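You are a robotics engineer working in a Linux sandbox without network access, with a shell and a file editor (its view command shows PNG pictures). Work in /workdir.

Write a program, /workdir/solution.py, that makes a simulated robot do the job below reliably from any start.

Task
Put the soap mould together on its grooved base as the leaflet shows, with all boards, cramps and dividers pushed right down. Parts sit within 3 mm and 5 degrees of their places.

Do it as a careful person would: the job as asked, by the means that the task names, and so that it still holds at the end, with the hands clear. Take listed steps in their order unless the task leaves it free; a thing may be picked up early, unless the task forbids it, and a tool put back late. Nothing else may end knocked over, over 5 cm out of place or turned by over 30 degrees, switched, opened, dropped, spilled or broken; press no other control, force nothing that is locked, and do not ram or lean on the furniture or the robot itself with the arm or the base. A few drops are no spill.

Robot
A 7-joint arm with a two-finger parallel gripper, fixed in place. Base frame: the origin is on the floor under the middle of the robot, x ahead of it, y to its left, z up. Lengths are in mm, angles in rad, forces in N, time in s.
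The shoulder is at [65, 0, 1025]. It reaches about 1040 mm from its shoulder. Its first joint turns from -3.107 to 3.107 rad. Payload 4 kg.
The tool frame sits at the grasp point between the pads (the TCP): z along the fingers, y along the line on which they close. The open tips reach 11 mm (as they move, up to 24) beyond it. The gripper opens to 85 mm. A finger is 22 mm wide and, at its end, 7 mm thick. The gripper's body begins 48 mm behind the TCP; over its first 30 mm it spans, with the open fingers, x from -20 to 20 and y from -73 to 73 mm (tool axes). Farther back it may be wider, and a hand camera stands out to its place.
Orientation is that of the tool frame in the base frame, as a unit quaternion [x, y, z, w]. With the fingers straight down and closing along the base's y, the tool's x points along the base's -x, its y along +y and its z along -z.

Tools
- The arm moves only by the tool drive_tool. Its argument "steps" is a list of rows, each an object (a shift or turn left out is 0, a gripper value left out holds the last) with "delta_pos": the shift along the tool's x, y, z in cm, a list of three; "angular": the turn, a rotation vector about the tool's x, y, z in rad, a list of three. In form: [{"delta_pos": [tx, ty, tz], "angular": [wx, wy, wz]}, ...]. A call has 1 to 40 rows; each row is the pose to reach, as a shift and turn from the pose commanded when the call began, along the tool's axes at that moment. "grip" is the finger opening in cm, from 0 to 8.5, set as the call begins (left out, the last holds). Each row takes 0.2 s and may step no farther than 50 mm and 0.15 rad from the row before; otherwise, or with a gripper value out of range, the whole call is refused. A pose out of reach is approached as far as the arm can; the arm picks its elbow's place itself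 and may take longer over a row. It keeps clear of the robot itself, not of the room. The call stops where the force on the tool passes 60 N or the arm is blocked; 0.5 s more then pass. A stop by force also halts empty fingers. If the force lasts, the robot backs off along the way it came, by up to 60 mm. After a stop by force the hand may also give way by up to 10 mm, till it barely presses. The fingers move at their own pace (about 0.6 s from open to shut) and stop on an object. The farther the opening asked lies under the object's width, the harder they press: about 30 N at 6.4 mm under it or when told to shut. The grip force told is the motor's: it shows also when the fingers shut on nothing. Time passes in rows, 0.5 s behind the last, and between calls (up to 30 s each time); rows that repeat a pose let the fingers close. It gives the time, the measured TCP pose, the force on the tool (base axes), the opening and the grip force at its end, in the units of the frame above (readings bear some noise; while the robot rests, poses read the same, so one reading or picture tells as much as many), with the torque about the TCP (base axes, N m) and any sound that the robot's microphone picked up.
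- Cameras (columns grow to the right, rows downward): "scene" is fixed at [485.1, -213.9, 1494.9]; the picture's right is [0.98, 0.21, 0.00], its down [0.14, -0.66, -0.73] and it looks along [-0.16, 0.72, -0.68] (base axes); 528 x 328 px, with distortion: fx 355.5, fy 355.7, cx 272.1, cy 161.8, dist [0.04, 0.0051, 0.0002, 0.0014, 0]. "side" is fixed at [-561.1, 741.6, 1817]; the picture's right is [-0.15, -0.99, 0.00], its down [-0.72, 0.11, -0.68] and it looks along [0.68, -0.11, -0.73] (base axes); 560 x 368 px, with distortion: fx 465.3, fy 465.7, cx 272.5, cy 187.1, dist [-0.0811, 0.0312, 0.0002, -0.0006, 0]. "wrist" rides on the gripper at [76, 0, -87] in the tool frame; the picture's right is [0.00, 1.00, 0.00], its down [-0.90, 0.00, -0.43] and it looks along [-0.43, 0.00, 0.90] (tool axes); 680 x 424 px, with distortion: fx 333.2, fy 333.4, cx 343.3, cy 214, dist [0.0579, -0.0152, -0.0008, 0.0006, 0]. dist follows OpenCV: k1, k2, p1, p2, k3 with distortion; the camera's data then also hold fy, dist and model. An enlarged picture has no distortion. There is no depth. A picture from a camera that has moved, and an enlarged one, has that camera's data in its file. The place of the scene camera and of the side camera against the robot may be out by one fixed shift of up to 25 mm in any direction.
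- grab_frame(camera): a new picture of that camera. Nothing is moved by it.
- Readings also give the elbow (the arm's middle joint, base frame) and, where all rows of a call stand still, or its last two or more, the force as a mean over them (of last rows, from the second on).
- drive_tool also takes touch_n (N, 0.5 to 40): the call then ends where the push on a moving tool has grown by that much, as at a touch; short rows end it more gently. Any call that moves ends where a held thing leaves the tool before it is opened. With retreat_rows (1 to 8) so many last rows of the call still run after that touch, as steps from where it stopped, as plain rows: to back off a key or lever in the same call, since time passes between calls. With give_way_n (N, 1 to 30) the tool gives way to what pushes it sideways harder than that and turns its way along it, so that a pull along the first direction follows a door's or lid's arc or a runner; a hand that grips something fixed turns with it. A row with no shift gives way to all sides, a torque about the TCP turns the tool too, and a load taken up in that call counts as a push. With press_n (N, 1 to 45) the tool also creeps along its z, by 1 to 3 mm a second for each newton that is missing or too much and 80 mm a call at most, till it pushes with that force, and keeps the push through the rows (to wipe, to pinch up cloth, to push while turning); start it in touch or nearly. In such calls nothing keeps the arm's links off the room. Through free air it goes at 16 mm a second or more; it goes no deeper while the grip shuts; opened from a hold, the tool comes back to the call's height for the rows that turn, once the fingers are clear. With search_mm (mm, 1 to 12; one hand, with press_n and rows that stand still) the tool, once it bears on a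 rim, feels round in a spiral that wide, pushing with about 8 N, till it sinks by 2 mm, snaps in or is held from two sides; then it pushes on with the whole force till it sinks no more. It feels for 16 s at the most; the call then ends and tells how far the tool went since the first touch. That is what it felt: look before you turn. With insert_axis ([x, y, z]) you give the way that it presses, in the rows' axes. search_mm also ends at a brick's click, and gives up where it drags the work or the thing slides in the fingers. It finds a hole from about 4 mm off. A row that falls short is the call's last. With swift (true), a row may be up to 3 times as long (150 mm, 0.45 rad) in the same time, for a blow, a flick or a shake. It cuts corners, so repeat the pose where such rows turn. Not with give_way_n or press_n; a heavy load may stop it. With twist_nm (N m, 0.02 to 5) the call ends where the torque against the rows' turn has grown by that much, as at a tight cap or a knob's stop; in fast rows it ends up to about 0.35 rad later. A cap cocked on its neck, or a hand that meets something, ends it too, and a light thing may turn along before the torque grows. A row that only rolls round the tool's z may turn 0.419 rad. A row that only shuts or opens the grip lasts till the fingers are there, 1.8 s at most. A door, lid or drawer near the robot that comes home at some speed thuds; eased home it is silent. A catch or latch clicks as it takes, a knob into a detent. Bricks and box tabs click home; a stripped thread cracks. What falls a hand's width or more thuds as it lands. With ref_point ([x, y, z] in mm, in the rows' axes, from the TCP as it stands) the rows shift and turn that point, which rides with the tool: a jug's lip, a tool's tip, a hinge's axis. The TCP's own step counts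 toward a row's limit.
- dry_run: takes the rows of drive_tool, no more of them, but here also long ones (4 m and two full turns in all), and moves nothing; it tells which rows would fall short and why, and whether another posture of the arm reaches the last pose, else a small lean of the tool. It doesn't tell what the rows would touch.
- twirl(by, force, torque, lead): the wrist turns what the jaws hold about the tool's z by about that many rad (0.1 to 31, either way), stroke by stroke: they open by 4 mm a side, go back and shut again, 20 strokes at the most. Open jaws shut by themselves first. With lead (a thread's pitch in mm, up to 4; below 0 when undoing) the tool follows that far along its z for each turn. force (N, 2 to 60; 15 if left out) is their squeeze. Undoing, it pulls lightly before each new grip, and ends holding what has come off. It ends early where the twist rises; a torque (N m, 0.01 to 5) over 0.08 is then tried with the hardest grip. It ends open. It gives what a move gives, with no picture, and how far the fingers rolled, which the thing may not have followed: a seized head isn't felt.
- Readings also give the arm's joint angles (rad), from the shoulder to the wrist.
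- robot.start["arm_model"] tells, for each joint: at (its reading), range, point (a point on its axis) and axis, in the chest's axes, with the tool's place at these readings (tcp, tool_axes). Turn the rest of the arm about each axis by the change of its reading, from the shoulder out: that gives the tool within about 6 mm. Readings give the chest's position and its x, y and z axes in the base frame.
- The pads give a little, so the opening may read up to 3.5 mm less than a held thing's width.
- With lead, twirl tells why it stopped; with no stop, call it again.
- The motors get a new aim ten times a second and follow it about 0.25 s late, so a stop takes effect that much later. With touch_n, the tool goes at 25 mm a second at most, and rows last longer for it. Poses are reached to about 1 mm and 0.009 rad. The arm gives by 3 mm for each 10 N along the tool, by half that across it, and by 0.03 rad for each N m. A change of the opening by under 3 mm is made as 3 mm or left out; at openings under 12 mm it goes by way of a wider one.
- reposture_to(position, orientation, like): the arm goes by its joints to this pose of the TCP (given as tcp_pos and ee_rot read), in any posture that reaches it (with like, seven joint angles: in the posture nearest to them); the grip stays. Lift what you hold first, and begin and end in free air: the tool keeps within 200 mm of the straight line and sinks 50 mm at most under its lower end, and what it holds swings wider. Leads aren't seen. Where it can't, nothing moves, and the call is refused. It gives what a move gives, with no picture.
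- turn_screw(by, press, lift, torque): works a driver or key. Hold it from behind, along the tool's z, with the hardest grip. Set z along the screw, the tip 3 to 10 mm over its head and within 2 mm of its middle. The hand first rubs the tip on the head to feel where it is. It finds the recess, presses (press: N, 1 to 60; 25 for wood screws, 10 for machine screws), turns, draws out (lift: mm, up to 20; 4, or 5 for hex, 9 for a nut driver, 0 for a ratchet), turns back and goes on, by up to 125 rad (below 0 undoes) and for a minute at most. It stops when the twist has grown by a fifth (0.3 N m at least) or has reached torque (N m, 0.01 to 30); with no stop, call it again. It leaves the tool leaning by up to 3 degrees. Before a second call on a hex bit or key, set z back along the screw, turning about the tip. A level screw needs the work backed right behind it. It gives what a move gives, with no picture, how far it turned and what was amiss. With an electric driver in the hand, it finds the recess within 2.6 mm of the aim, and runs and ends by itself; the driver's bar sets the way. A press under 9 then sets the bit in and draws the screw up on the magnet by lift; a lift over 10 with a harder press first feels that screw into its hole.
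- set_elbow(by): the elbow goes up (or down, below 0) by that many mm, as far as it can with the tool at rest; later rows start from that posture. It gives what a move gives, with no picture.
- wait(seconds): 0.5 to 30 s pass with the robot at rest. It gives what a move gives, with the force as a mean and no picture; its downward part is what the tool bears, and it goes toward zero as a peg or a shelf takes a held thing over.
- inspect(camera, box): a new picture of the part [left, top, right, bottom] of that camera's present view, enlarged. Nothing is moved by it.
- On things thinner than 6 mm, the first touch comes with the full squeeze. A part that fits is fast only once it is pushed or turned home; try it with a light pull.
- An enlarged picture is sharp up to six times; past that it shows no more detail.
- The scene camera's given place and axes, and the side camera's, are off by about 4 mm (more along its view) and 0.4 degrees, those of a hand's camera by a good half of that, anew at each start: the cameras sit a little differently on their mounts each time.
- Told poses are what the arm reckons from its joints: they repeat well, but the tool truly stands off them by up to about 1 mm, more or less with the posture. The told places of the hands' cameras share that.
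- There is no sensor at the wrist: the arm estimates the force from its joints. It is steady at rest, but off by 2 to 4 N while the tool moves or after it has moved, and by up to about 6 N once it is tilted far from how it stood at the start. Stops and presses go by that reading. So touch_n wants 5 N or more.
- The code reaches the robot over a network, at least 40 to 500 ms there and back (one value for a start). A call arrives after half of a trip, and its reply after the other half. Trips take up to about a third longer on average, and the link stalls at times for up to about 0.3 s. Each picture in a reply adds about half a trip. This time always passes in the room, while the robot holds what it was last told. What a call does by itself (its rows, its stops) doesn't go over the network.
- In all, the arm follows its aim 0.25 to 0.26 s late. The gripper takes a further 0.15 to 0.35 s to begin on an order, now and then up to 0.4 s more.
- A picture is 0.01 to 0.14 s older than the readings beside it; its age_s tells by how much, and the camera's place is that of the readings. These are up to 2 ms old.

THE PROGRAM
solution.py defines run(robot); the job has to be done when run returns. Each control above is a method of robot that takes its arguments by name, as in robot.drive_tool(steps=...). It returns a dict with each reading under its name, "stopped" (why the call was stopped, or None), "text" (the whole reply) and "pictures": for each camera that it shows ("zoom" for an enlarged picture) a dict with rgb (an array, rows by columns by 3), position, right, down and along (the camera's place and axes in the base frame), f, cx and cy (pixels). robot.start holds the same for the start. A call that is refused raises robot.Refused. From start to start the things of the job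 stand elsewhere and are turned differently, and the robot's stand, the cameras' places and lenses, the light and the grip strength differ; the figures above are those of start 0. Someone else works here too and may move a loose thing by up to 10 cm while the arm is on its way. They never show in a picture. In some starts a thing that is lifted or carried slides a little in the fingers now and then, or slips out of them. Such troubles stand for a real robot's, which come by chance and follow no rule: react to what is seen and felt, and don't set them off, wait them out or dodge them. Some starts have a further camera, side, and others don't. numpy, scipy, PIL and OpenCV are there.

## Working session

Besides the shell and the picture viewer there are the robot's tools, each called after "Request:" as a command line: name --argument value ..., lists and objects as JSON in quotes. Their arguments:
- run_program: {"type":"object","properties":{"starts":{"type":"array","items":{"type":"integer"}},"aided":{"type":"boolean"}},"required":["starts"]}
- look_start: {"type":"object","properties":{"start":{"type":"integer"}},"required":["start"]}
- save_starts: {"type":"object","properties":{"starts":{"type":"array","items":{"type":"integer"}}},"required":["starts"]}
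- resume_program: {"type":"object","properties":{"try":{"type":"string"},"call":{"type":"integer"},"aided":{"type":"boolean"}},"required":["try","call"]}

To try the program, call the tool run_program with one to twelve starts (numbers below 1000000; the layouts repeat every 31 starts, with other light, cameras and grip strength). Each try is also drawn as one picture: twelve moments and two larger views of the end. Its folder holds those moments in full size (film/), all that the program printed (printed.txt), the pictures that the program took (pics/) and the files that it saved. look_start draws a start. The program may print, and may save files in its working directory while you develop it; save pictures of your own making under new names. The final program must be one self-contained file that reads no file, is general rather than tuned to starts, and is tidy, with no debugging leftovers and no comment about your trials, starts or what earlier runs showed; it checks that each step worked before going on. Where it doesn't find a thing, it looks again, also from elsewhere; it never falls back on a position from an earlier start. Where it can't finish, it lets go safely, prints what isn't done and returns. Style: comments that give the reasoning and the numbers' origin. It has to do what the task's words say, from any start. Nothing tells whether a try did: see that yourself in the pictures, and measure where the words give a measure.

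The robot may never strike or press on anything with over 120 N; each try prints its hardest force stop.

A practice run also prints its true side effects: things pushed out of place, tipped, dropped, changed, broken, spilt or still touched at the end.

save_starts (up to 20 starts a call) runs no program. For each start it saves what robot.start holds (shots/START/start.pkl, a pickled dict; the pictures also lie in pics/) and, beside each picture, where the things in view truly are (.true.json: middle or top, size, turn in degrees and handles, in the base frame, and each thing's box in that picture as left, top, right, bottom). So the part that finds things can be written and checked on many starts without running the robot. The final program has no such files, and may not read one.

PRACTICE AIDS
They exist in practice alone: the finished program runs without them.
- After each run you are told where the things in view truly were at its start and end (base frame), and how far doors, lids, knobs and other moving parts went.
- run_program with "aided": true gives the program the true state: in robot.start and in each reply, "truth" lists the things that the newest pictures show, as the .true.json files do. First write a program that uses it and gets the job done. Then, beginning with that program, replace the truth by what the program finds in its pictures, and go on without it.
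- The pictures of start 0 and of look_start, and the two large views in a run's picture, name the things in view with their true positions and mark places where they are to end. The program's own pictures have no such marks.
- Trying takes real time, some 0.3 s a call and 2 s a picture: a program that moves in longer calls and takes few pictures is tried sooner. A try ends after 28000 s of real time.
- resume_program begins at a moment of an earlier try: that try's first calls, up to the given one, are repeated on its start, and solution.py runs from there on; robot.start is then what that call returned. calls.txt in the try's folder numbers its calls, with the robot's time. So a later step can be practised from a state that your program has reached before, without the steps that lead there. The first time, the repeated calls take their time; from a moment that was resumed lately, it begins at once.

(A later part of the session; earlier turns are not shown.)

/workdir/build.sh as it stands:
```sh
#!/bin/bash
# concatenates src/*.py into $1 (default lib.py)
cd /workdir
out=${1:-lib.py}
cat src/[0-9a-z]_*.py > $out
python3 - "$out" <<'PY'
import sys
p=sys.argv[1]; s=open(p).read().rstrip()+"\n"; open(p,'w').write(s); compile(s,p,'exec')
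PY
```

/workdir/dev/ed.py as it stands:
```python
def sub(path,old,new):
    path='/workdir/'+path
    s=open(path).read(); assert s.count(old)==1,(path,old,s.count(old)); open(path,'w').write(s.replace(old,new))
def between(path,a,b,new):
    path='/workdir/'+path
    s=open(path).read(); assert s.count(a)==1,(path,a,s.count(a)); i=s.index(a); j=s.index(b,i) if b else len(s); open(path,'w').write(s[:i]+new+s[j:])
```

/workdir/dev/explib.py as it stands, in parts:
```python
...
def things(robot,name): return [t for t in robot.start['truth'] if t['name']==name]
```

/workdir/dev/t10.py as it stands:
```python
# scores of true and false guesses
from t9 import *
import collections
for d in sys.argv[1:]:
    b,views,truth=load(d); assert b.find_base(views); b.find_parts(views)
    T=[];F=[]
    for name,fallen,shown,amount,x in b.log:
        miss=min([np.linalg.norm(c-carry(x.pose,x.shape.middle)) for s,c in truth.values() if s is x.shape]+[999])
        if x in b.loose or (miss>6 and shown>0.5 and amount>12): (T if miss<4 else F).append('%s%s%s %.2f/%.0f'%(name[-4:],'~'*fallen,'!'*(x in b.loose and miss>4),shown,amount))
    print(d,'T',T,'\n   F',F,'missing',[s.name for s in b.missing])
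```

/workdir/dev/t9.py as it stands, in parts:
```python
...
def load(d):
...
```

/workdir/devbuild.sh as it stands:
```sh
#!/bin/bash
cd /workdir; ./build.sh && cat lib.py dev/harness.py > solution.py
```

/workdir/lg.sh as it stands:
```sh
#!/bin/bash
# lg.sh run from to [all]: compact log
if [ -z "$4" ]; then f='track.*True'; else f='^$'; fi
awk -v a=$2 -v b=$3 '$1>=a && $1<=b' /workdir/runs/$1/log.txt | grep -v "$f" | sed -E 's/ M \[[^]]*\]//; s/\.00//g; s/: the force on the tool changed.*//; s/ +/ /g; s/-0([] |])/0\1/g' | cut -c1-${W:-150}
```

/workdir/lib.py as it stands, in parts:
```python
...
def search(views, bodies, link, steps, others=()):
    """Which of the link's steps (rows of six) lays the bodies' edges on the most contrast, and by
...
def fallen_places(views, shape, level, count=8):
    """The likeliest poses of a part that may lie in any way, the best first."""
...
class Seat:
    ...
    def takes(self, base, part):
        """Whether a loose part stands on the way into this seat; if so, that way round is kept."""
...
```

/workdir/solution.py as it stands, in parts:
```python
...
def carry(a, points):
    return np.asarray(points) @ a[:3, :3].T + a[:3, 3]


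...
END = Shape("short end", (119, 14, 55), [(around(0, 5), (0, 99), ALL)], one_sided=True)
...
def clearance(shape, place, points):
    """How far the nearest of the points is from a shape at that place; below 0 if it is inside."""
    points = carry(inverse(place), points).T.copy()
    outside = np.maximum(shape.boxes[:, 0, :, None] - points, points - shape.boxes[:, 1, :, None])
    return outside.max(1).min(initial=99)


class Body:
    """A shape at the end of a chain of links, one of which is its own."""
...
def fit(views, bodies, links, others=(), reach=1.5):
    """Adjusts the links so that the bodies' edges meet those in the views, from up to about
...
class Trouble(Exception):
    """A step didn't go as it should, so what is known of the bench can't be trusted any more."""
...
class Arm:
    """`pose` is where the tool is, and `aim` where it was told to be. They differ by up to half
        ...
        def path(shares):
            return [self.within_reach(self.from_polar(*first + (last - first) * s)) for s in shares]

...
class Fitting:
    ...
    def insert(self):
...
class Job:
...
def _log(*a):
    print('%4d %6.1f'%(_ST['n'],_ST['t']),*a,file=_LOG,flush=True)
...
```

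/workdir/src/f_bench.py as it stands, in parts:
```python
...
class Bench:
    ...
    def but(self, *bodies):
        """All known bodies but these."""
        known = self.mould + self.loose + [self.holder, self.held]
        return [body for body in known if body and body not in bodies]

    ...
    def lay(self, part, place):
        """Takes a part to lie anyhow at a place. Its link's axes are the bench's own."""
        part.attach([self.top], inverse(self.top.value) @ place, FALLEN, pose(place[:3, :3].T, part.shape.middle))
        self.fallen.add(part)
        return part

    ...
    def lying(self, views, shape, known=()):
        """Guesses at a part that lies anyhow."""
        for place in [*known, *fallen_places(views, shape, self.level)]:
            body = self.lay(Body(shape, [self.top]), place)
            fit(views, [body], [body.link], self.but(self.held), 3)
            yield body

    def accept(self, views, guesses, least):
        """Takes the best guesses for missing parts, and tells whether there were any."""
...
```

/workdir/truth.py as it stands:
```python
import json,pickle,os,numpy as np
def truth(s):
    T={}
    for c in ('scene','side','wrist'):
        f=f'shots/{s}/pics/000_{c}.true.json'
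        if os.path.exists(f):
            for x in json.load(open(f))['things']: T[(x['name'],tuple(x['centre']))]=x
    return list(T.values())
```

```bash
cd /workdir && sed -i "s/'!'\*(x in b.loose and miss>4)/'!'*bool(x in b.loose and miss>4)/" dev/t10.py; python3 dev/t10.py 026_start{3,4,6,13,15,18}; cat dev/t6.py | head -40
```

```text
026_start3 T ['ider 0.84/119', 'ider 0.67/72', 'ramp~ 0.64/75', 'ramp~ 0.66/56', 'ider 0.89/34', 'ider 0.90/27'] 
   F ['ider 0.60/57'] missing []
026_start4 T ['ider 0.80/172', 'ramp 0.75/72', 'ider 0.66/66', 'ider 0.67/48', ' end~ 0.77/85', ' end~ 0.85/62', 'ramp~ 0.82/67', 'ider 0.88/31'] 
   F ['ider 0.68/78', 'ider 0.55/69'] missing []
026_start6 T ['side 0.79/152', 'ider 0.89/122', 'ramp 0.71/100', 'ramp 0.68/107', ' end 0.85/85', ' end 0.73/49', 'ider 0.73/67', 'ider 0.66/64', 'side~ 0.81/103', 'ider 0.88/32'] 
   F ['ider 0.68/49', 'ider 0.69/38', 'ider 0.68/27'] missing []
026_start13 T ['ider 0.71/53', 'ider~ 0.88/60'] 
   F ['ider~! 0.60/28', 'ider~ 0.57/22', 'ider~ 0.54/24', 'ider~ 0.51/29'] missing []
026_start15 T ['ider~ 0.81/48', 'ider~ 0.78/29'] 
   F ['ider~ 0.56/21', 'ider~ 0.56/21', 'ider~ 0.56/21'] missing ['short divider']
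026_start18 T ['ider~ 0.65/50'] 
   F ['ider~! 0.71/16', 'ider~ 0.61/16', 'ider 0.50/32', 'ider 0.50/32', ' end~ 0.57/34', ' end~ 0.51/39'] missing ['short divider']
from viz import *
from truth import truth
import time,types
for s in range(31):
    S=pickle.load(open(f'shots/{s}/start.pkl','rb'))
    arm=Arm(types.SimpleNamespace(start=S)); b=Bench(arm)
    T=[true_pose(x) for x in truth(s) if x['name'] in SH]
    tb=[p for sh,p in T if sh is BASE][0]
    b.top=Link(shift(*tb[:3,3]),POSTURE); b.base=b.stand(BASE,tb); b.loose=[b.stand(sh,p) for sh,p in T if sh is not BASE]
    out=[]; t=time.time()
    for step in leaflet():
        for seat in sorted(step,key=lambda q:-arm.polar(tb@q.place)[1]):
            try: part,g,place=choose(b,seat)
            except Trouble as e: out.append('NONE'); continue
            tool,op,roll=g.at_pick(arm,part.pose)
            r2=g.roll_at_seat(arm,tb@place,seat.gates[0][0]+5-place[2,3])
            c1=crowding(tool,op,b.but(part))**.5; c2=crowding(tb@place@g.tool,g.shape.width+14,b.but())**.5
            out.append('%d'%g.x+('p%.2f'%g.pitch if g.pitch else '')+('r%.2f'%abs(roll) if roll else '')+('R%.3f'%abs(r2) if r2 else '')+('c%.0f'%(6-c1) if c1 else '')+('C%.0f'%(6-c2) if c2 else ''))
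            b.loose.remove(part); part.links=b.base.links+[Link(place,SEATED)]; b.seated.append(part)
        out.append('|')
    print(s,' '.join(out),round(time.time()-t))
```

```bash
cd /workdir && cat > tmp/e4.py <<'EOF'
import sys; sys.path.insert(0,'dev')
from ed import *
between('src/f_bench.py','    def lying(','    def accept(','''    def lying(self, views, shape):
        """Guesses at a part that lies anyhow, on the bench or on other things."""
        others = self.but(self.held)
        for place in fallen_places(views, shape, self.level):
            body = self.lay(Body(shape, [self.top]), place)
            fit(views, [body], [body.link], others, 3)
            points = carry(body.pose, shape.outline)
            if abs(min(points[:, 2].min() - self.level, *(clearance(b.shape, b.pose, points) for b in others))) < 4:
                yield body

''')
EOF
python3 tmp/e4.py; ./build.sh; python3 dev/t10.py 026_start{13,15,18}
cat > dev/drop.py <<'EOF'

# ---- practice only: lets parts go on the way, to try the recovery
_rng=np.random.default_rng(); _PLAN=[]
_drive=Arm.drive; _put=Job.put
def _dropping(arm,goals,opening=None,touch=None,**kw):
    u=_ST.pop('drop',None)
    if u is None: return _drive(arm,goals,opening,touch,**kw)
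    i=max(int(u*len(goals)),2); _drive(arm,goals[:i]); _drive(arm,(goals[i:]+goals[-1:]*4)[:4],arm.opening+9); _drive(arm,[arm.aim]*3)
    _log('DROPPED %.2f'%u); _drive(arm,[arm.aim]*4,0)
    raise Trouble('DROP %s %.2f'%(_ST['job'].bench.held.shape.name[-7:],u))
Arm.drive=_dropping
def _put2(j,seat):
    if seat.shape in _PLAN and not seat.takes(j.bench.base,j.bench.held) and (_rng.random()<0.5 or sum(s.shape is seat.shape and not s.part for s in j.bench.seats)<=_PLAN.count(seat.shape)):
        _PLAN.remove(seat.shape); _ST['drop']=_rng.uniform(*_RANGE)
    _put(j,seat)
Job.put=_put2
_init2=Job.__init__
def _ji(j,r):
    _init2(j,r); j.steps=j.steps[:_STEPS]
    if _STEPS<5: ins=j.inspect; j.inspect=lambda seats:ins([s for s in seats if s.part])
Job.__init__=_ji
EOF
cat > dropbuild.sh <<'EOF'
#!/bin/bash
# dropbuild.sh "SIDE,END" steps "0.1,1.1"
cd /workdir; ./devbuild.sh; cat dev/drop.py >> solution.py; echo "_PLAN+=[$1]; _STEPS=${2:-5}; _RANGE=(${3:-0.1,1.1})" >> solution.py
EOF
chmod +x dropbuild.sh; ./dropbuild.sh SIDE,END 2 0.15,0.8
```

```text
026_start13 T ['ider 0.71/53', 'ider~ 0.88/60'] 
   F [] missing ['short divider']
026_start15 T ['ider~ 0.81/48', 'ider~ 0.78/29'] 
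   F [] missing ['short divider']
026_start18 T ['ider~ 0.65/50'] 
   F [] missing ['short divider', 'short divider']
```

Request:
run_program --starts '[0,1,2,3,5,6]' --aided true

```text
start 0: the program ran to its end; ended at 316 s after 206 calls; force stops 0; side effects: none; picture: runs/027_start0/film.png
truly, at the start (base frame, mm): grooved mould base middle [446.0, 563.0, 753.0], turned -46.0 degrees; long mould side middle [242.0, 668.0, 773.0], turned 53.0 degrees; short mould end middle [53.0, 782.0, 769.0], turned 26.0 degrees; dark wooden cramp middle [412.0, 373.0, 764.0], turned 66.0 degrees; long mould side middle [187.0, 683.0, 773.0], turned 49.0 degrees; short mould end middle [98.0, 676.0, 769.0], turned -35.0 degrees; dark wooden cramp middle [271.0, 522.0, 764.0], turned 44.0 degrees; long white divider middle [594.0, 336.0, 785.0], turned 32.0 degrees; short white divider middle [618.0, 298.0, 785.0], turned -58.0 degrees; short white divider middle [641.0, 260.0, 785.0], turned -58.0 degrees; short white divider middle [665.0, 221.0, 785.0], turned -58.0 degrees
truly, at the end (base frame, mm): grooved mould base middle [446.0, 563.0, 753.0], turned -46.0 degrees; long mould side middle [490.0, 607.0, 788.0], turned 134.0 degrees; short mould end middle [359.0, 651.0, 791.0], turned -46.0 degrees; dark wooden cramp middle [412.0, 373.0, 764.0], turned 66.0 degrees; long mould side middle [401.0, 520.0, 788.0], turned -46.0 degrees; short mould end middle [532.0, 475.0, 791.0], turned 134.0 degrees; dark wooden cramp middle [271.0, 522.0, 764.0], turned 44.0 degrees; long white divider middle [594.0, 336.0, 785.0], turned 32.0 degrees; short white divider middle [618.0, 298.0, 785.0], turned -58.0 degrees; short white divider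 middle [641.0, 260.0, 785.0], turned -58.0 degrees; short white divider middle [665.0, 221.0, 785.0], turned -58.0 degrees; leaflet middle [578.0, 833.0, 875.0], turned -54.0 degrees
real 331 s ['39:DROP ng side 0.34', '126:row 7: held thing left tool; commanded p']

start 1: the program ran to its end; ended at 419 s after 279 calls; force stops 0; side effects: none; picture: runs/027_start1/film.png
truly, at the start (base frame, mm): grooved mould base middle [440.0, 413.0, 744.0], turned -52.0 degrees; long mould side middle [268.0, 551.0, 764.0], turned 42.0 degrees; short mould end middle [117.0, 669.0, 761.0], turned 151.0 degrees; dark wooden cramp middle [398.0, 257.0, 755.0], turned 40.0 degrees; long mould side middle [230.0, 599.0, 764.0], turned 39.0 degrees; short mould end middle [274.0, 785.0, 761.0], turned 174.0 degrees; dark wooden cramp middle [229.0, 369.0, 755.0], turned 55.0 degrees; long white divider middle [597.0, 164.0, 776.0], turned 61.0 degrees; short white divider middle [636.0, 142.0, 776.0], turned -29.0 degrees; short white divider middle [676.0, 121.0, 776.0], turned -29.0 degrees; short white divider middle [715.0, 99.0, 776.0], turned -29.0 degrees
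truly, at the end (base frame, mm): grooved mould base middle [440.0, 413.0, 744.0], turned -52.0 degrees; long mould side middle [489.0, 451.0, 779.0], turned 128.0 degrees; short mould end middle [365.0, 511.0, 783.0], turned -52.0 degrees; dark wooden cramp middle [398.0, 257.0, 755.0], turned 40.0 degrees; long mould side middle [391.0, 375.0, 779.0], turned -52.0 degrees; short mould end middle [515.0, 316.0, 783.0], turned 128.0 degrees; dark wooden cramp middle [229.0, 369.0, 755.0], turned 55.0 degrees; long white divider middle [597.0, 164.0, 776.0], turned 61.0 degrees; short white divider middle [636.0, 142.0, 776.0], turned -29.0 degrees; short white divider middle [676.0, 121.0, 776.0], turned -29.0 degrees; short white divider middle [715.0, 99.0, 776.0], turned -29.0 degrees; divider holder middle [656.0, 131.0, 748.0], turned -29.0 degrees; leaflet middle [605.0, 607.0, 866.0], turned -51.0 degrees
real 427 s ['38:DROP ng side 0.52', '133:row 9: held thing left tool; commanded p', '170:down0', '197:down2', '198:row 26: held thing left tool; commanded ']

start 2: the program ran to its end; ended at 708 s after 430 calls; force stops 0; side effects: mould end0 is still touched; picture: runs/027_start2/film.png
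truly, at the start (base frame, mm): grooved mould base middle [473.0, 441.0, 753.0], turned -39.0 degrees; long mould side middle [291.0, 584.0, 773.0], turned 50.0 degrees; short mould end middle [210.0, 741.0, 770.0], turned 40.0 degrees; dark wooden cramp middle [471.0, 235.0, 764.0], turned 64.0 degrees; long mould side middle [283.0, 661.0, 773.0], turned 49.0 degrees; short mould end middle [132.0, 637.0, 770.0], turned 121.0 degrees; dark wooden cramp middle [280.0, 387.0, 764.0], turned 15.0 degrees; long white divider middle [639.0, 201.0, 785.0], turned 53.0 degrees; short white divider middle [675.0, 174.0, 785.0], turned -37.0 degrees; short white divider middle [711.0, 147.0, 785.0], turned -37.0 degrees; short white divider middle [747.0, 120.0, 785.0], turned -37.0 degrees; divider holder middle [693.0, 160.0, 757.0], turned -37.0 degrees; leaflet middle [650.0, 589.0, 875.0], turned -46.0 degrees
truly, at the end (base frame, mm): grooved mould base middle [473.0, 441.0, 753.0], turned -39.0 degrees; long mould side middle [434.0, 393.0, 788.0], turned -39.0 degrees; short mould end middle [140.0, 592.0, 891.0], turned -156.0 degrees; dark wooden cramp middle [471.0, 235.0, 764.0], turned 64.0 degrees; long mould side middle [512.0, 490.0, 788.0], turned 141.0 degrees; short mould end middle [569.0, 365.0, 792.0], turned 142.0 degrees; dark wooden cramp middle [280.0, 387.0, 764.0], turned 15.0 degrees; long white divider middle [639.0, 201.0, 785.0], turned 53.0 degrees; short white divider middle [675.0, 174.0, 785.0], turned -37.0 degrees; short white divider middle [711.0, 147.0, 785.0], turned -37.0 degrees; short white divider middle [747.0, 120.0, 785.0], turned -37.0 degrees
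~~~~~~~~~^^
Refused: row 1 steps farther than a row can; nothing moved

real 688 s ['38:DROP ng side 0.39', '75:down0', '79:long side has shifted in fingers', '82:long side has shifted in fingers', '92:long side is no longer where it was', '129:down0', '132:long side has shifted in fingers', '135:long side has shifted in fingers', '146:long side is no longer where it was', '183:down0', '208:down2', '327:DROP ort end 0.71', '364:down0', '390:down2', "399:short end doesn't touch bench", '400:down2', "409:short end doesn't touch bench", '410:down2', "419:short end doesn't touch bench", '420:down2', "429:short end doesn't touch bench"]

start 3: the program ran to its end; ended at 317 s after 216 calls; force stops 0; side effects: none; picture: runs/027_start3/film.png
truly, at the start (base frame, mm): grooved mould base middle [510.0, 441.0, 741.0], turned -48.0 degrees; long mould side middle [360.0, 598.0, 761.0], turned 38.0 degrees; short mould end middle [248.0, 768.0, 758.0], turned 162.0 degrees; dark wooden cramp middle [428.0, 260.0, 752.0], turned 38.0 degrees; long mould side middle [327.0, 617.0, 761.0], turned 40.0 degrees; short mould end middle [256.0, 625.0, 758.0], turned 143.0 degrees; dark wooden cramp middle [312.0, 410.0, 752.0], turned 41.0 degrees; long white divider middle [642.0, 189.0, 773.0], turned 51.0 degrees; short white divider middle [676.0, 160.0, 773.0], turned -39.0 degrees; short white divider middle [711.0, 132.0, 773.0], turned -39.0 degrees; short white divider middle [746.0, 103.0, 773.0], turned -39.0 degrees
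truly, at the end (base frame, mm): grooved mould base middle [510.0, 441.0, 741.0], turned -48.0 degrees; long mould side middle [465.0, 399.0, 776.0], turned -48.0 degrees; short mould end middle [428.0, 531.0, 780.0], turned -48.0 degrees; dark wooden cramp middle [428.0, 260.0, 752.0], turned 38.0 degrees; long mould side middle [556.0, 482.0, 776.0], turned 132.0 degrees; short mould end middle [593.0, 350.0, 780.0], turned 132.0 degrees; dark wooden cramp middle [312.0, 410.0, 752.0], turned 41.0 degrees; long white divider middle [642.0, 189.0, 773.0], turned 51.0 degrees; short white divider middle [676.0, 160.0, 773.0], turned -39.0 degrees; short white divider middle [711.0, 132.0, 773.0], turned -39.0 degrees; short white divider middle [746.0, 103.0, 773.0], turned -39.0 degrees; leaflet middle [775.0, 553.0, 863.0], turned -29.0 degrees
real 339 s ['67:DROP ng side 0.23', '126:DROP ort end 0.79']

start 5: the program ran to its end; ended at 603 s after 349 calls; force stops 0; side effects: none; picture: runs/027_start5/film.png
truly, at the start (base frame, mm): grooved mould base middle [531.0, 377.0, 748.0], turned -52.0 degrees; long mould side middle [395.0, 570.0, 768.0], turned 45.0 degrees; short mould end middle [105.0, 598.0, 765.0], turned -151.0 degrees; dark wooden cramp middle [450.0, 179.0, 759.0], turned 32.0 degrees; long mould side middle [360.0, 639.0, 768.0], turned 43.0 degrees; short mould end middle [202.0, 709.0, 765.0], turned -1.0 degrees; dark wooden cramp middle [322.0, 339.0, 759.0], turned 53.0 degrees; long white divider middle [696.0, 173.0, 780.0], turned 33.0 degrees; short white divider middle [720.0, 135.0, 780.0], turned -57.0 degrees; short white divider middle [745.0, 97.0, 780.0], turned -57.0 degrees; short white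 divider middle [770.0, 60.0, 780.0], turned -57.0 degrees
truly, at the end (base frame, mm): grooved mould base middle [531.0, 377.0, 748.0], turned -52.0 degrees; long mould side middle [579.0, 415.0, 783.0], turned 128.0 degrees; short mould end middle [608.0, 280.0, 787.0], turned 128.0 degrees; dark wooden cramp middle [450.0, 179.0, 759.0], turned 32.0 degrees; long mould side middle [482.0, 338.0, 783.0], turned -51.0 degrees; short mould end middle [346.0, 588.0, 744.0], turned 90.0 degrees; dark wooden cramp middle [322.0, 339.0, 759.0], turned 53.0 degrees; long white divider middle [696.0, 173.0, 780.0], turned 33.0 degrees; short white divider middle [720.0, 135.0, 780.0], turned -57.0 degrees; short white divider middle [745.0, 97.0, 780.0], turned -57.0 degrees; short white divider middle [770.0, 60.0, 780.0], turned -57.0 degrees
~~~~~~~~~^^
Refused: row 1 steps farther than a row can; nothing moved

real 553 s ['62:DROP ng side 0.29', '155:DROP ort end 0.79', '192:down0', '217:down2', '220:short end has shifted in fingers', '223:short end has shifted in fingers', "226:short end doesn't touch bench", '227:down2', '231:short end has shifted in fingers', '234:short end has shifted in fingers', '268:row 17: held thing left tool; commanded ', '306:short end is not in fingers', '307:REFUSED row 1 steps farther than a row can; nothing moved', '308:REFUSED row 1 steps farther than a row can; nothing moved', '346:short end is not in fingers']

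start 6: the program ran to its end; ended at 771 s after 384 calls; force stops 0; side effects: none; picture: runs/027_start6/film.png
truly, at the start (base frame, mm): grooved mould base middle [660.0, 180.0, 759.0], turned -87.0 degrees; long mould side middle [650.0, 414.0, 779.0], turned 9.0 degrees; short mould end middle [478.0, 542.0, 775.0], turned 158.0 degrees; dark wooden cramp middle [503.0, 173.0, 770.0], turned 2.0 degrees; long mould side middle [654.0, 468.0, 779.0], turned 7.0 degrees; short mould end middle [634.0, 628.0, 775.0], turned 111.0 degrees; dark wooden cramp middle [532.0, 277.0, 770.0], turned 5.0 degrees; long white divider middle [676.0, -59.0, 791.0], turned 20.0 degrees; short white divider middle [692.0, -101.0, 791.0], turned -70.0 degrees; short white divider middle [707.0, -143.0, 791.0], turned -70.0 degrees; short white divider middle [723.0, -185.0, 791.0], turned -70.0 degrees; divider holder middle [700.0, -122.0, 763.0], turned -70.0 degrees
truly, at the end (base frame, mm): grooved mould base middle [660.0, 180.0, 759.0], turned -87.0 degrees; long mould side middle [722.0, 183.0, 794.0], turned 93.0 degrees; short mould end middle [666.0, 57.0, 797.0], turned 94.0 degrees; dark wooden cramp middle [503.0, 173.0, 770.0], turned 2.0 degrees; long mould side middle [598.0, 176.0, 794.0], turned -87.0 degrees; short mould end middle [653.0, 302.0, 797.0], turned -87.0 degrees; dark wooden cramp middle [532.0, 277.0, 770.0], turned 5.0 degrees; long white divider middle [676.0, -59.0, 791.0], turned 20.0 degrees; short white divider middle [692.0, -101.0, 791.0], turned -70.0 degrees; short white divider middle [707.0, -143.0, 791.0], turned -70.0 degrees; short white divider middle [723.0, -185.0, 791.0], turned -70.0 degrees
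real 684 s ['41:DROP ng side 0.32', '133:DROP ort end 0.51', '171:down0', "181:short end doesn't touch bench", '182:down0', "191:short end doesn't touch bench", '192:down0', "201:short end doesn't touch bench", '202:down0', "211:short end doesn't touch bench", '212:down1', '261:down0', '287:down2', '364:short end is not in its place']
```

```bash
cd /workdir && W=170 ./lg.sh 027_start6 160 193 all | grep -v truth-est; echo; W=170 ./lg.sh 027_start2 385 400 all
```

```text
 160 345.6 drive [2.98 -110.90 168.09|876 289 -1285]x19 {'grip': 6.6} F [1.5 1.3 -0.1] w 66.1 
 162 345.6 track short end True 0.94/19 0.83/36 [-0.44 -0.27 -0.43|-5 21 5] top[0.06 -0.31 0.64|1 1 -1]
 163 349.1 drive [-34.88 -0.78 54.64|17 8 13]x5 F [3.2 0.1 -0.7] w 66.1 
 165 349.1 track short end True 0.95/16 0.81/27 [-0.05 -0.08 -0.12|-4 6 -2] top[0.05 0.09 0.36|1 0 -1]
 166 352.8 drive [-0.24 0.22 27.43|4 -1 5]x7 {'touch_n': 10.0} F [3.5 1.3 -0.6] w 66.1 
 168 352.8 track short end True 0.96/16 0.83/21 [-0.07 -0.12 0.49|-7 -7 -2] top[0.13 0.08 0.28|1 0 0]
 169 356.5 drive [0 0 0|0 0 0]x4 {'grip': 0.0} F [3.8 1.5 -0.8] w 54.9 
 171 356.5 track short end held True 0.90/13 0.83/19 [0.08 0.01 -0.10|0 1 4] 
 171 356.5 SETDOWN [623.0 -331.0 806.0] up [1.0 0.0 -0.0] cost 124 polar [-0.5 620.1 791.2 -2.1 -0.0 -0.8 0.0]
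 172 365.7 drive [-238.47 -94.18 -458.09|-900 -157 2806]x34 F [2.4 0.4 -1.3] w 54.9 
 173 367.7 drive [149.87 281.47 -30.13|859 -426 1686]x21 F [0.9 -0.1 -2.4] w 54.9 
 175 367.7 track short end held True 0.73/13 0.77/30 [-0.81 -0.23 1.35|0 -11 2] 
 176 370.7 drive [176.71 209.71 -49.14|810 -424 1434]x24 F [1.0 0.4 -0.7] w 54.9 
 178 370.7 track short end held True 0.81/13 0.71/31 [-0.04 0.22 -0.07|0 -1 -1] 
 179 373.4 drive [0.09 0.23 -0.02|1 -1 -1]x1 F [0.9 0.2 -0.9] w 54.9 
 180 375.1 drive [93.60 -0.63 93.08|0 0 0]x27 {'touch_n': 10.0} F [2.0 -0.7 -1.2] w 54.9 
 181 378.2 drive [28.36 -0.19 28.21|0 0 0]x27 {'touch_n': 6} F [2.0 0.7 -2.0] w 54.9 
 181 378.2 TROUBLE the short end doesn't touch the bench
 181 378.2 CAUGHT Trouble the short end doesn't touch the bench
 182 378.2 SETDOWN [623.0 -331.0 806.3] up [1.0 0.0 -0.0] cost 104 polar [-0.5 620.8 790.6 -2.1 -0.0 -0.8 0.0]
 183 382.9 drive [-121.96 0.82 -121.28|0 0 0]x15 F [0.7 0.8 -1.6] w 54.9 
 185 382.9 track short end held True 0.77/13 0.75/34 [0.15 -0.28 0.12|0 0 2] 
 186 387.1 drive [289.46 173.90 35.89|736 -400 1352]x29 F [0.8 1.2 -1.7] w 54.9 
 188 387.1 track short end held True 0.67/13 0.74/31 [0.07 0.23 0.09|1 3 3] 
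 189 389.6 drive [-0.14 0.19 0.01|-3 3 1]x1 F [0.8 1.2 -1.7] w 54.9 
 190 391.9 drive [93.35 -1.26 93.32|0 0 0]x27 {'touch_n': 10.0} F [1.2 0.8 -0.3] w 54.9 
 191 396.1 drive [28.29 -0.38 28.28|0 0 0]x27 {'touch_n': 6} F [0.3 0.9 0.1] w 54.9 
 191 396.1 TROUBLE the short end doesn't touch the bench
 191 396.1 CAUGHT Trouble the short end doesn't touch the bench
 192 396.1 SETDOWN [623.0 -331.0 806.3] up [1.0 0.0 -0.0] cost 104 polar [-0.5 621.0 790.8 -2.1 -0.0 -0.8 0.0]
 193 401.1 drive [-121.64 1.64 -121.59|0 0 0]x15 F [1.9 -1.0 -2.6] w 54.9 

 385 640.8 drive [25.54 0.32 24.63|1 -1 -1]x9 {'touch_n': 10.0} F [-1.5 0.3 -1.6] w 25.2 
 387 640.8 track short end True 0.89/20 0.80/20 [0.03 0.24 -0.07|1 2 3] top[0.08 -0.29 -0.13|-1 1 1]
 388 643.0 drive [0 0 0|0 0 0]x4 {'grip': 0.0} F [-1.4 0.6 -1.1] w 14.1 
 390 643.0 track short end held True 0.90/18 0.77/20 [-0.30 -0.34 -0.25|0 3 -2] 
 390 643.0 track truth-est [0.3 1.0 0.5] True
 390 643.0 SETDOWN [157.0 577.0 741.6] up [0.0 0.0 1.0] cost 36 polar [1.4 583.8 793.3 1.6 -0.0 -0.8 0.0]
 391 649.4 drive [68.51 -29.92 -94.66|21 -523 -2721]x39 F [0.3 -1.3 -2.2] w 14.1 
 393 649.4 track short end held True 0.85/17 0.59/22 [-0.13 0.56 0.01|-1 0 -2] 
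 393 649.4 track truth-est [1.4 -0.4 -1.4] True
 394 650.6 drive [15.28 -5.61 15.98|-475 -574 -980]x16 F [-0.3 -1.7 -2.7] w 14.1 
 396 650.6 track short end held True 0.82/17 0.65/22 [0.30 -0.02 0.08|0 0 1] 
 396 650.6 track truth-est [1.0 0.2 -1.6] BAD
 397 651.8 drive [-0.15 -0.02 0.27|1 0 1]x1 F [-0.3 -1.8 -2.6] w 14.1 
 398 654.0 drive [92.55 0.02 94.12|0 0 0]x27 {'touch_n': 10.0} F [1.1 -1.9 -0.6] w 14.1 
 399 658.0 drive [28.05 0.01 28.52|0 0 0]x27 {'touch_n': 6} F [0.6 -1.0 -0.9] w 14.1 
 399 658.0 TROUBLE the short end doesn't touch the bench
 399 658.0 CAUGHT Trouble the short end doesn't touch the bench
 400 658.0 SETDOWN [141.7 594.5 741.0] up [0.0 0.0 1.0] cost 28 polar [1.5 599.8 792.7 1.6 0.0 -0.8 0.0]
```

```bash
cd /workdir && cat > dev/rec.py <<'EOF'
import pickle,sys
start,REC,F=pickle.load(open('runs/%s/rec.pkl'%sys.argv[1],'rb'))
for n in range(int(sys.argv[2]),int(sys.argv[3])+1):
    name,kw,r=REC[n-1]
    if 'tcp_pos' in r: print(n,r['time_s'],r['tcp_pos'],r['joint angles'],r['elbow'],r['stopped'] or '',r['text'] if len(sys.argv)>4 else '')
EOF
python3 dev/rec.py 027_start6 169 183; python3 dev/rec.py 027_start6 173 173 t;  python3 dev/rec.py 027_start6 180 180 t; python3 dev/rec.py 027_start2 388 399; python3 dev/rec.py 027_start2 398 398 t
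```

```text
169 356.5 [510.4, 459.9, 771.1] [-2.499, -1.216, -2.604, 1.094, -1.299, 1.452, 2.309] [365.9, 251.2, 1168.0]  
172 365.7 [688.4, -9.3, 924.3] [-2.971, -1.154, -1.922, 0.628, -1.107, 1.869, -0.394] [438.9, 80.1, 1190.1]  
173 367.7 [683.7, -49.2, 924.5] [-3.06, -1.258, -1.548, 0.593, -1.531, 2.049, -0.541] [459.8, 43.9, 1148.0]  
176 370.7 [676.6, -64.4, 924.3] [-3.056, -1.251, -1.552, 0.716, -1.534, 2.037, -0.532] [459.2, 46.0, 1150.8]  
179 373.4 [676.6, -64.4, 924.4] [-3.056, -1.251, -1.55, 0.716, -1.532, 2.037, -0.532] [459.2, 46.0, 1150.8]  
180 375.1 [678.4, -69.3, 911.3] [-3.063, -1.29, -1.496, 0.721, -1.597, 2.046, -0.522] [463.9, 43.0, 1136.0]  
181 378.2 [680.4, -75.1, 898.2] [-3.061, -1.323, -1.449, 0.742, -1.646, 2.044, -0.503] [467.1, 44.0, 1122.2]  
183 382.9 [638.4, 3.0, 1046.1] [-2.946, -0.967, -1.815, 0.726, -1.18, 2.053, -0.663] [401.0, 81.0, 1259.0]  
173 367.7 [683.7, -49.2, 924.5] [-3.06, -1.258, -1.548, 0.593, -1.531, 2.049, -0.541] [459.8, 43.9, 1148.0]  time_s: 367.7
tcp_pos: [683.7, -49.2, 924.5]
ee_rot: [0.863, -0.491, -0.105, -0.056]
ft_force: [0.9, -0.1, -2.4]
moment: [0.28, 0.1, -0.08]
grip_width: 54.9
gripper_force: 37.2
joint angles: [-3.06, -1.258, -1.548, 0.593, -1.531, 2.049, -0.541]
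elbow: [459.8, 43.9, 1148.0]
out of reach, approached as far as the arm can: row 3 (row 3: joint 1, 6 at its end (1 is at the shoulder); short by 21.0 mm and 0.122 rad)
joints allow a turn about the tool's z of: [2.443, -3.491]
chest position: [0.1, 0.1, 1024.7]
chest axes: [[1.0, 0.0, 0.0], [0.0, 1.0, 0.0], [0.0, 0.0, 1.0]]
180 375.1 [678.4, -69.3, 911.3] [-3.063, -1.29, -1.496, 0.721, -1.597, 2.046, -0.522] [463.9, 43.0, 1136.0]  time_s: 375.1
tcp_pos: [678.4, -69.3, 911.3]
ee_rot: [0.836, -0.533, -0.102, -0.082]
ft_force: [2.0, -0.7, -1.2]
moment: [0.34, 0.16, 0.03]
grip_width: 54.9
gripper_force: 36.9
joint angles: [-3.063, -1.29, -1.496, 0.721, -1.597, 2.046, -0.522]
elbow: [463.9, 43.0, 1136.0]
out of reach, approached as far as the arm can: row 4 (row 4: joint 1, 6 at its end (1 is at the shoulder); short by 6.0 mm and 0.0 rad)
joints allow a turn about the tool's z of: [2.443, -3.491]
chest position: [0.1, 0.1, 1024.7]
chest axes: [[1.0, 0.0, 0.0], [0.0, 1.0, 0.0], [0.0, 0.0, 1.0]]
388 643.0 [170.3, 559.2, 817.7] [1.497, 0.901, -0.415, 1.745, -1.669, -1.087, 0.686] [89.8, 327.1, 1287.9]  
391 649.4 [151.1, 568.9, 951.4] [1.059, 1.297, -1.808, 0.935, -1.67, -2.051, 3.06] [269.0, 344.9, 1145.1]  
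394 650.6 [150.7, 568.3, 951.0] [1.058, 1.295, -1.805, 0.951, -1.669, -2.049, 3.056] [269.0, 344.9, 1145.1]  
397 651.8 [150.4, 568.3, 950.6] [1.058, 1.297, -1.805, 0.951, -1.669, -2.049, 3.056] [269.0, 344.9, 1145.1]  
398 654.0 [141.5, 584.8, 922.4] [1.101, 1.361, -1.84, 0.918, -1.578, -2.042, 3.067] [258.1, 360.2, 1118.1]  
399 658.0 [135.4, 596.2, 902.8] [1.131, 1.414, -1.894, 0.906, -1.485, -2.049, 3.063] [249.1, 369.0, 1095.9]  
398 654.0 [141.5, 584.8, 922.4] [1.101, 1.361, -1.84, 0.918, -1.578, -2.042, 3.067] [258.1, 360.2, 1118.1]  time_s: 654.0
tcp_pos: [141.5, 584.8, 922.4]
ee_rot: [0.55, 0.832, -0.032, 0.057]
ft_force: [1.1, -1.9, -0.6]
moment: [-0.02, -0.01, 0.09]
grip_width: 14.1
gripper_force: 37.0
joint angles: [1.101, 1.361, -1.84, 0.918, -1.578, -2.042, 3.067]
elbow: [258.1, 360.2, 1118.1]
out of reach, approached as far as the arm can: row 8 (row 8: joint 6, 7 at its end (1 is at the shoulder); short by 6.0 mm and 0.0 rad)
joints allow a turn about the tool's z of: [6.109, 0.0]
chest position: [0.1, 0.1, 1024.6]
chest axes: [[1.0, 0.0, 0.0], [0.0, 1.0, 0.0], [0.0, 0.0, 1.0]]
```

```bash
cd /workdir && python3 - <<'EOF'
import pickle,numpy as np
for s in list(range(34))+[44,62,75,1000,5013,77777,123456]:
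    S=pickle.load(open(f'shots/{s}/start.pkl','rb')); print(s,np.round(S['joint angles'],1).tolist(),end=' ; ' if s%2==0 else '\n')
print(S['arm_model'])
EOF
python3 dev/rec.py 027_start6 1 168 | awk '{print $1,$6,$7,$8,$9,$10,$11,$12}' | awk 'NR%4==1'
```

```text
0 [1.6, 0.3, -0.1, 1.6, 0.1, 1.2, 1.4] ; 1 [1.1, 0.3, -0.0, 1.6, 0.0, 1.2, 2.0]
2 [0.4, 0.5, -0.3, 1.4, 0.1, 1.3, 2.5] ; 3 [1.6, 0.4, -0.0, 1.4, 0.0, 1.3, 1.5]
4 [1.1, 0.5, -0.0, 1.4, 0.0, 1.3, 2.0] ; 5 [1.3, 0.4, -0.1, 1.6, 0.0, 1.2, 1.7]
6 [-2.4, -0.7, -1.5, 1.5, -0.7, 1.7, -2.3] ; 7 [0.3, 0.5, -0.3, 1.4, 0.2, 1.3, 2.4]
8 [1.3, 0.4, -0.0, 1.6, 0.0, 1.2, 1.8] ; 9 [-0.6, 0.4, -1.1, 1.6, 0.4, 1.4, 2.6]
10 [0.9, 0.3, -0.0, 1.5, 0.0, 1.4, 2.2] ; 11 [1.5, 0.1, -0.0, 1.6, 0.0, 1.4, 1.6]
12 [1.2, 0.3, -0.0, 1.5, 0.0, 1.3, 1.9] ; 13 [1.7, 0.4, -0.0, 1.5, 0.0, 1.2, 1.5]
14 [0.2, 0.4, -0.5, 1.4, 0.2, 1.4, 2.5] ; 15 [1.0, 0.3, -0.0, 1.5, 0.0, 1.4, 2.2]
16 [-0.6, 0.4, -1.1, 1.5, 0.4, 1.5, 2.6] ; 17 [-0.1, 0.5, 0.6, 1.3, -0.3, 1.5, -2.5]
18 [1.6, 0.3, -0.0, 1.4, 0.0, 1.4, 1.6] ; 19 [-0.6, 0.4, -1.1, 1.6, 0.4, 1.3, 2.5]
20 [1.6, 0.4, -0.4, 1.5, 0.1, 1.3, 1.2] ; 21 [2.2, -0.8, 1.3, 1.6, 0.8, 1.7, 2.3]
22 [-0.1, 0.5, -0.8, 1.4, 0.4, 1.4, 2.5] ; 23 [1.1, 0.3, -0.0, 1.4, 0.0, 1.4, 2.0]
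24 [-0.6, 0.4, -1.1, 1.5, 0.3, 1.5, 2.7] ; 25 [1.1, 0.4, -0.0, 1.4, 0.0, 1.3, 2.0]
26 [-0.0, 0.2, 0.4, 1.5, -0.1, 1.4, -2.7] ; 27 [1.1, 0.4, -0.1, 1.6, 0.0, 1.2, 1.9]
28 [-0.3, 0.3, -0.9, 1.5, 0.2, 1.4, 2.5] ; 29 [0.0, 0.2, -0.6, 1.7, 0.1, 1.2, 2.5]
30 [2.2, -0.7, 1.4, 1.6, 0.7, 1.7, 2.4] ; 31 [1.0, 0.4, -0.0, 1.4, 0.0, 1.3, 2.1]
32 [0.5, 0.5, -0.2, 1.3, 0.1, 1.4, 2.5] ; 33 [1.3, 0.3, -0.1, 1.4, 0.0, 1.4, 1.7]
44 [0.6, 0.5, -0.1, 1.3, 0.0, 1.4, 2.4] ; 62 [-0.3, 0.5, -0.9, 1.6, 0.4, 1.3, 2.5] ; 75 [1.1, 0.3, -0.0, 1.5, 0.0, 1.3, 2.1]
1000 [1.4, 0.1, -0.0, 1.6, 0.0, 1.4, 1.7] ; 5013 [0.5, 0.5, -0.2, 1.3, 0.1, 1.3, 2.4]
77777 [0.5, 0.4, -0.2, 1.4, 0.1, 1.3, 2.4]
123456 [1.5, 0.4, -0.0, 1.5, 0.0, 1.2, 1.6] ; {'at': [1.53432, 0.38729, -0.04363, 1.51425, 0.01745, 1.24093, 1.56085], 'range': [[-3.05433, 3.05433], [-2.19911, 2.19911], [-3.05433, 3.05433], [0.03491, 2.53073], [-3.05433, 3.05433], [-2.04204, 2.04204], [-3.05433, 3.05433]], 'point': [[60.0, 0.0, -128.4], [65.4, -0.2, 0.0], [74.6, 79.0, 194.8], [71.1, 158.3, 389.7], [62.9, 355.5, 322.2], [61.7, 455.7, 287.9], [61.6, 455.6, 120.4]], 'axis': [[0.0, 0.0, 1.0], [-0.9993, 0.0364, 0.0], [-0.0137, -0.3774, -0.926], [-0.9999, -0.004, 0.0165], [0.0092, -0.9459, 0.3243], [-1.0, -0.0097, -0.0001], [-0.0001, 0.0004, 1.0]], 'slides': [False, False, False, False, False, False, False], 'tcp': [61.6, 455.5, -21.6], 'tool_axes': [[-1.0, 0.0002, -0.0001], [0.0002, 1.0, -0.0004], [0.0001, -0.0004, -1.0]]}
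1 [-1.477, -0.272, -2.194, 1.627, 0.031, 1.185, -0.993]
8 [-2.159, 0.023, -1.85, 1.873, 0.009, 0.831, 0.037]
16 [-1.604, -0.574, -2.457, 1.175, -0.503, 1.084, 0.349]
26 [-2.496, -0.892, -1.887, 0.747, -0.719, 1.759, -0.941]
31 [-2.402, -1.133, -2.644, 0.658, -0.449, 1.415, 2.859]
39 [-2.44, -0.984, -2.581, 0.74, -0.463, 1.499, 2.487]
43 [-1.656, 0.028, -2.803, 1.894, -0.031, 0.831, 0.096]
51 [-2.991, -0.641, -2.201, 1.162, -0.691, 1.159, 0.452]
59 [-1.634, -0.557, -2.498, 1.093, -0.45, 1.157, 0.304]
65 [-2.414, -1.136, -2.639, 0.789, -0.469, 1.304, 2.73]
74 [-2.71, -1.218, -2.149, 0.702, -0.915, 1.508, -1.377]
85 [-2.693, -1.225, -2.143, 0.738, -0.923, 1.473, -1.363]
91 [-2.609, -1.213, -2.595, 0.22, -0.508, 1.738, 1.007]
98 [-2.407, -1.318, -2.583, 0.337, -0.553, 1.531, 2.702]
109 [-2.396, -0.977, -2.302, 1.272, -0.719, 1.201, 1.742]
119 [-2.398, -0.873, -2.26, 1.161, -0.641, 1.382, 1.681]
125 [-2.091, -1.196, -2.534, 0.695, -0.571, 1.363, 0.517]
132 [-2.389, -1.044, -2.627, 0.611, -0.442, 1.55, 1.902]
137 [-1.634, 0.021, -2.3, 1.881, -0.014, 0.827, 0.065]
145 [-2.475, -0.649, -2.166, 1.168, -0.712, 1.166, 0.457]
154 [-2.002, -0.496, -2.231, 1.737, -0.726, 0.744, 0.658]
163 [-2.529, -1.189, -2.599, 1.091, -1.276, 1.485, 2.313]
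```

```bash
cd /workdir && python3 - <<'EOF'
import pickle,glob,re
for d in sorted(glob.glob('runs/02[0-7]*')):
    try: start,REC,F=pickle.load(open(d+'/rec.pkl','rb'))
    except Exception: continue
    out=[]
    for n,(name,kw,r) in enumerate(REC,1):
        m=re.search(r'out of reach.*?\((.*)\)',r.get('text',''))
        if m: out.append('%d:%s/%d'%(n,m.group(1).replace('at its end (1 is at the shoulder); short by ','').replace(' and ',' ')[:70],len(kw['steps'])))
    print(d[5:],len(out),out[:3])
EOF
```

```text
020_start8 0 []
021_start23 0 []
021_start8 0 []
022_start23 0 []
023_start0 1 ["300:row 7: the arm would meet the robot's body; short by 13.0 mm 0.0 rad/9"]
023_start14 0 []
023_start16 0 []
023_start2 0 []
023_start23 0 []
023_start5 0 []
024_start16 0 []
024_start2 0 []
024_start23 0 []
024_start5 0 []
025_start11 0 []
025_start2 0 []
025_start23 0 []
025_start7 0 []
026_start1 0 []
026_start10 0 []
026_start13 1 ["372:row 6: the arm would meet the robot's body; short by 21.0 mm 0.0 rad/9"]
026_start15 0 []
026_start18 1 ['87:row 1: joint 4 11.0 mm 0.0 rad/6']
026_start19 0 []
026_start3 0 []
026_start4 0 []
026_start6 1 ["78:row 10: the arm would meet the robot's body; short by 14.0 mm 0.017 ra/11"]
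026_start9 1 ['105:row 5: joint 4 12.0 mm 0.0 rad/6']
027_start0 1 ['115:row 2: joint 4 11.0 mm 0.0 rad/6']
027_start1 0 []
027_start2 10 ["76:row 38: the arm would meet the robot's body; short by 5.0 mm 0.052 rad/39", '391:row 25: joint 6, 7 3.0 mm 0.157 rad/39', '394:row 1: joint 6, 7 2.0 mm 0.07 rad/16']
027_start3 1 ['68:row 5: joint 4 7.0 mm 0.0 rad/6']
027_start5 13 ['218:row 24: joint 6, 7 2.0 mm 0.07 rad/39', '221:row 1: joint 6, 7 1.0 mm 0.07 rad/16', '225:row 6: joint 6, 7 6.0 mm 0.0 rad/27']
027_start6 16 ['173:row 3: joint 1, 6 21.0 mm 0.122 rad/21', '176:row 2: joint 1, 6 7.0 mm 0.035 rad/24', '180:row 4: joint 1, 6 6.0 mm 0.0 rad/27']
```

```bash
cd /workdir && python3 dev/rec.py 023_start0 299 300; python3 dev/rec.py 026_start13 371 372; python3 dev/rec.py 026_start6 77 78; python3 dev/rec.py 027_start2 73 77;  W=170 ./lg.sh 027_start2 75 93 all | grep -v truth-est; W=170 ./lg.sh 027_start5 296 309 all | grep -v truth-est;  W=170 ./lg.sh 027_start6 352 384 all | grep -v truth-est | grep -v drive
```

```text
300 394.1 [-343.5, 636.7, 1074.8] [1.922, 0.937, -0.918, 0.574, 0.824, 1.374, -0.241] [-48.0, 317.9, 1278.0]  
372 644.1 [-406.0, 553.0, 1074.5] [1.918, 0.946, -1.255, 0.787, 1.091, 1.401, -0.401] [-45.9, 321.1, 1275.9]  
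78 198.4 [73.5, 559.2, 1075.5] [-1.588, -0.288, -3.054, 1.52, -0.073, 0.888, 0.103] [43.9, 120.9, 1427.9]  
73 146.1 [198.0, 512.7, 765.6] [1.107, 1.068, -0.759, 2.11, 2.079, 1.246, -2.578] [230.0, 325.1, 1232.0]  
76 156.8 [18.3, 620.9, 1154.7] [1.929, 0.899, 0.264, 0.236, 0.37, 1.97, 1.459] [-49.8, 310.9, 1285.9]  
77 160.4 [-6.8, 632.8, 1159.9] [1.913, 0.853, -0.401, 0.463, 1.065, 1.874, 1.524] [-39.9, 298.9, 1303.1]  
 75 146.1 track long side held True 0.95/15 0.85/41 [0.39 -0.15 -0.47|0 2 0] 
 75 146.1 SETDOWN [-19.2 669.9 904.1] up [-1.0 0.0 0.0] cost 511 polar [1.7 639.6 1018.1 1.9 0.0 -0.8 0.0]
 76 156.8 drive [230.21 -212.13 -323.29|154 -439 -2557]x39 F [-0.8 -1.3 -2.8] w 62.2 
 77 160.4 drive [20.83 12.10 -16.45|-121 -149 -293]x8 F [0.8 0.0 -5.8] w 62.2 
 79 160.4 track long side held False 0.09/15 0.11/34 [0 0 0|0 0 0] 
 79 160.4 TROUBLE the long side has shifted in the fingers
 80 162.3 drive [12.03 5.17 -7.17|-28 -68 -155]x3 F [0.9 0.4 -4.2] w 62.2 
 82 162.3 track long side held False 0.12/15 0.08/29 [0 0 0|0 0 0] 
 82 162.3 TROUBLE the long side has shifted in the fingers
 83 163.5 drive [0 0 0|0 0 0]x1 F [0.7 0.4 -3.8] w 62.2 
 84 169.5 drive [94.29 0 92.37|0 0 0]x27 {'touch_n': 10.0} F [0.8 -1.1 -4.2] w 62.2 
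 85 175.6 drive [28.57 0 27.99|0 0 0]x27 {'touch_n': 6} F [2.0 0.2 -1.6] w 62.2 stopped in row 27
 87 177.6 drive [0 0 0|0 0 0]x4 {'grip': 7.4} F [1.6 0.1 -0.6] w 74.7 
 87 177.6 let go, up [-1. -01 -03] low -27.0
 88 179.4 drive [0.19 0.12 -45.20|0 0 0]x6 F [-0.2 -0.3 -4.3] w 74.7 thud
 88 179.4 PICK long side [-19.2 670.4 877.2] x 200000000000018 pitch -0.78 depth 28 roll 0
 89 182.4 drive [-58.36 0.19 -57.44|0 0 0]x8 F [2.4 2.1 -3.3] w 74.7 
 90 188.7 drive [65.17 -77.63 133.88|2 1220 1714]x28 {'grip': 2.5} F [2.0 -0.3 -0.7] w 25.2 
 92 188.7 track long side False 0.11/36 0.09/30 [0 0 0|0 0 0] top[-0.09 -0.35 -0.24|0 0 1]
 92 188.7 TROUBLE the long side is no longer where it was
 92 188.7 CAUGHT Trouble the long side is no longer where it was
 93 190.9 drive [-0.24 -0.31 -45.11|1 -3 4]x6 F [2.3 -1.2 -1.6] w 25.2 
 297 521.4 track short end True 0.93/24 0.76/38 [-0.06 0.39 -0.69|10 2 -3] top[-0.20 0.42 0.58|1 1 0]
 298 523.2 drive [87.75 -55.95 188.16|-557 -662 -1446]x17 F [-0.1 -0.1 -0.2] w 66.4 
 300 523.2 track short end True 0.93/22 0.76/38 [0 -0.12 0.06|0 0 0] top[-0.25 0.44 0.56|1 1 0]
 301 525.0 drive [86.99 -36.91 205.51|-556 -658 -1443]x40 {'touch_n': 10.0} F [0.7 -0.7 -0.5] w 66.4 
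 303 525.0 track short end True 0.93/20 0.76/38 [0 -0.07 0.04|0 0 1] top[-0.18 0.34 0.58|1 1 0]
 304 528.3 drive [0 0 0|0 0 0]x4 {'grip': 0.0} F [0.6 -0.6 -0.5] w 0.0 
 306 528.3 TROUBLE the short end is not in the fingers
 306 528.3 CAUGHT Trouble the short end is not in the fingers
 307 536.8 drive [-202.63 -96.21 -144.83|559 649 1446]x34 F [-0.7 -0.7 -0.8] w 0.0 
 307 536.8 CAUGHT Refused row 1 steps farther than a row can; nothing moved
 308 544.0 drive [-235.18 -97.70 -130.45|561 650 1448]x36 F [-0.6 -1.6 -1.1] w 0.0 
 308 544.0 CAUGHT Refused row 1 steps farther than a row can; nothing moved
 309 545.2 drive [-218.02 -75.81 -97.23|460 520 1172]x32 F [-0.7 -1.4 -1.2] w 0.0 
 352 710.3 lined 80 x 0.2 y -0.5 -0.2 z -0.2 -0.2
 355 712.5 track short end held True 0.75/23 0.70/20 [-0.36 -0.01 -0.21|0 -1 0] 
 355 712.5 track base True 0.75/67 0.74/76 [0.12 0.05 0|0 0 0] top[-0.07 -0.26 -0.24|0 0 1]
 355 712.5 sunk 69 x 0.1 y 0.1 -0.1 z -0.9 -0.7 F [-2.1 0.6 0.4] lag -0.9 
 359 721.6 let go, up [-03 -0. 1. ] low 22.0
 362 723.8 track base True 0.83/88 0.68/111 [-0.22 -0.04 0|0 0 0] top[-0.02 -0.39 -0.42|1 1 1]
 362 723.8 track short end True 0.84/88 0.67/111 [0.15 0.02 -0.14|0 -4 0] top[-0.08 -0.38 -0.46|1 0 1]
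 364 723.8 track base True 0.83/88 0.74/95 [0.13 0.38 0|0 0 0] top[-0.39 -0.21 -0.43|0 1 2]
 364 723.8 track long side True 0.84/87 0.74/95 [0.01 -0.01 0.18|0 0 0] top[-0.39 -0.20 -0.59|1 1 2]
 364 723.8 track long side True 0.84/88 0.74/95 [0.09 -0.05 -0.37|1 -2 0] top[-0.46 -0.19 -0.57|0 1 1]
 364 723.8 track short end True 0.84/88 0.74/95 [0 0 0|0 0 0] top[-0.44 -0.19 -0.55|0 0 1]
 364 723.8 TROUBLE the short end is not in its place
 364 723.8 CAUGHT Trouble the short end is not in its place
 381 763.1 SURVEY level 746.0 mount [-0.86 -0.65 -0.83|1 1 -1] [('base', [660.0, 180.0, 746.0], -87), ('long divider', [677.0, -58.0, 754.0], -160), ('cramp', [503.0, 173
 383 763.1 track base True 0.58/11 0.88/115 [0.20 -0.63 0|0 0 2] top[0.32 0.46 -0.07|0 0 0]
 383 763.1 track long side True 0.58/11 0.88/114 [0.02 -0.05 0.28|0 5 2] top[0.33 0.46 -0.06|0 0 0]
 383 763.1 track long side True 0.58/11 0.88/114 [-0.08 -0.05 -0.19|0 1 0] top[0.28 0.45 -0.09|0 0 0]
 383 763.1 track short end True 0.58/11 0.88/114 [-0.02 0.03 0.08|0 2 0] top[0.30 0.45 -0.08|0 0 0]
 383 763.1 track short end True 0.58/11 0.88/112 [0.05 0.04 -0.25|0 3 0] top[0.32 0.46 -0.07|0 0 0]
```

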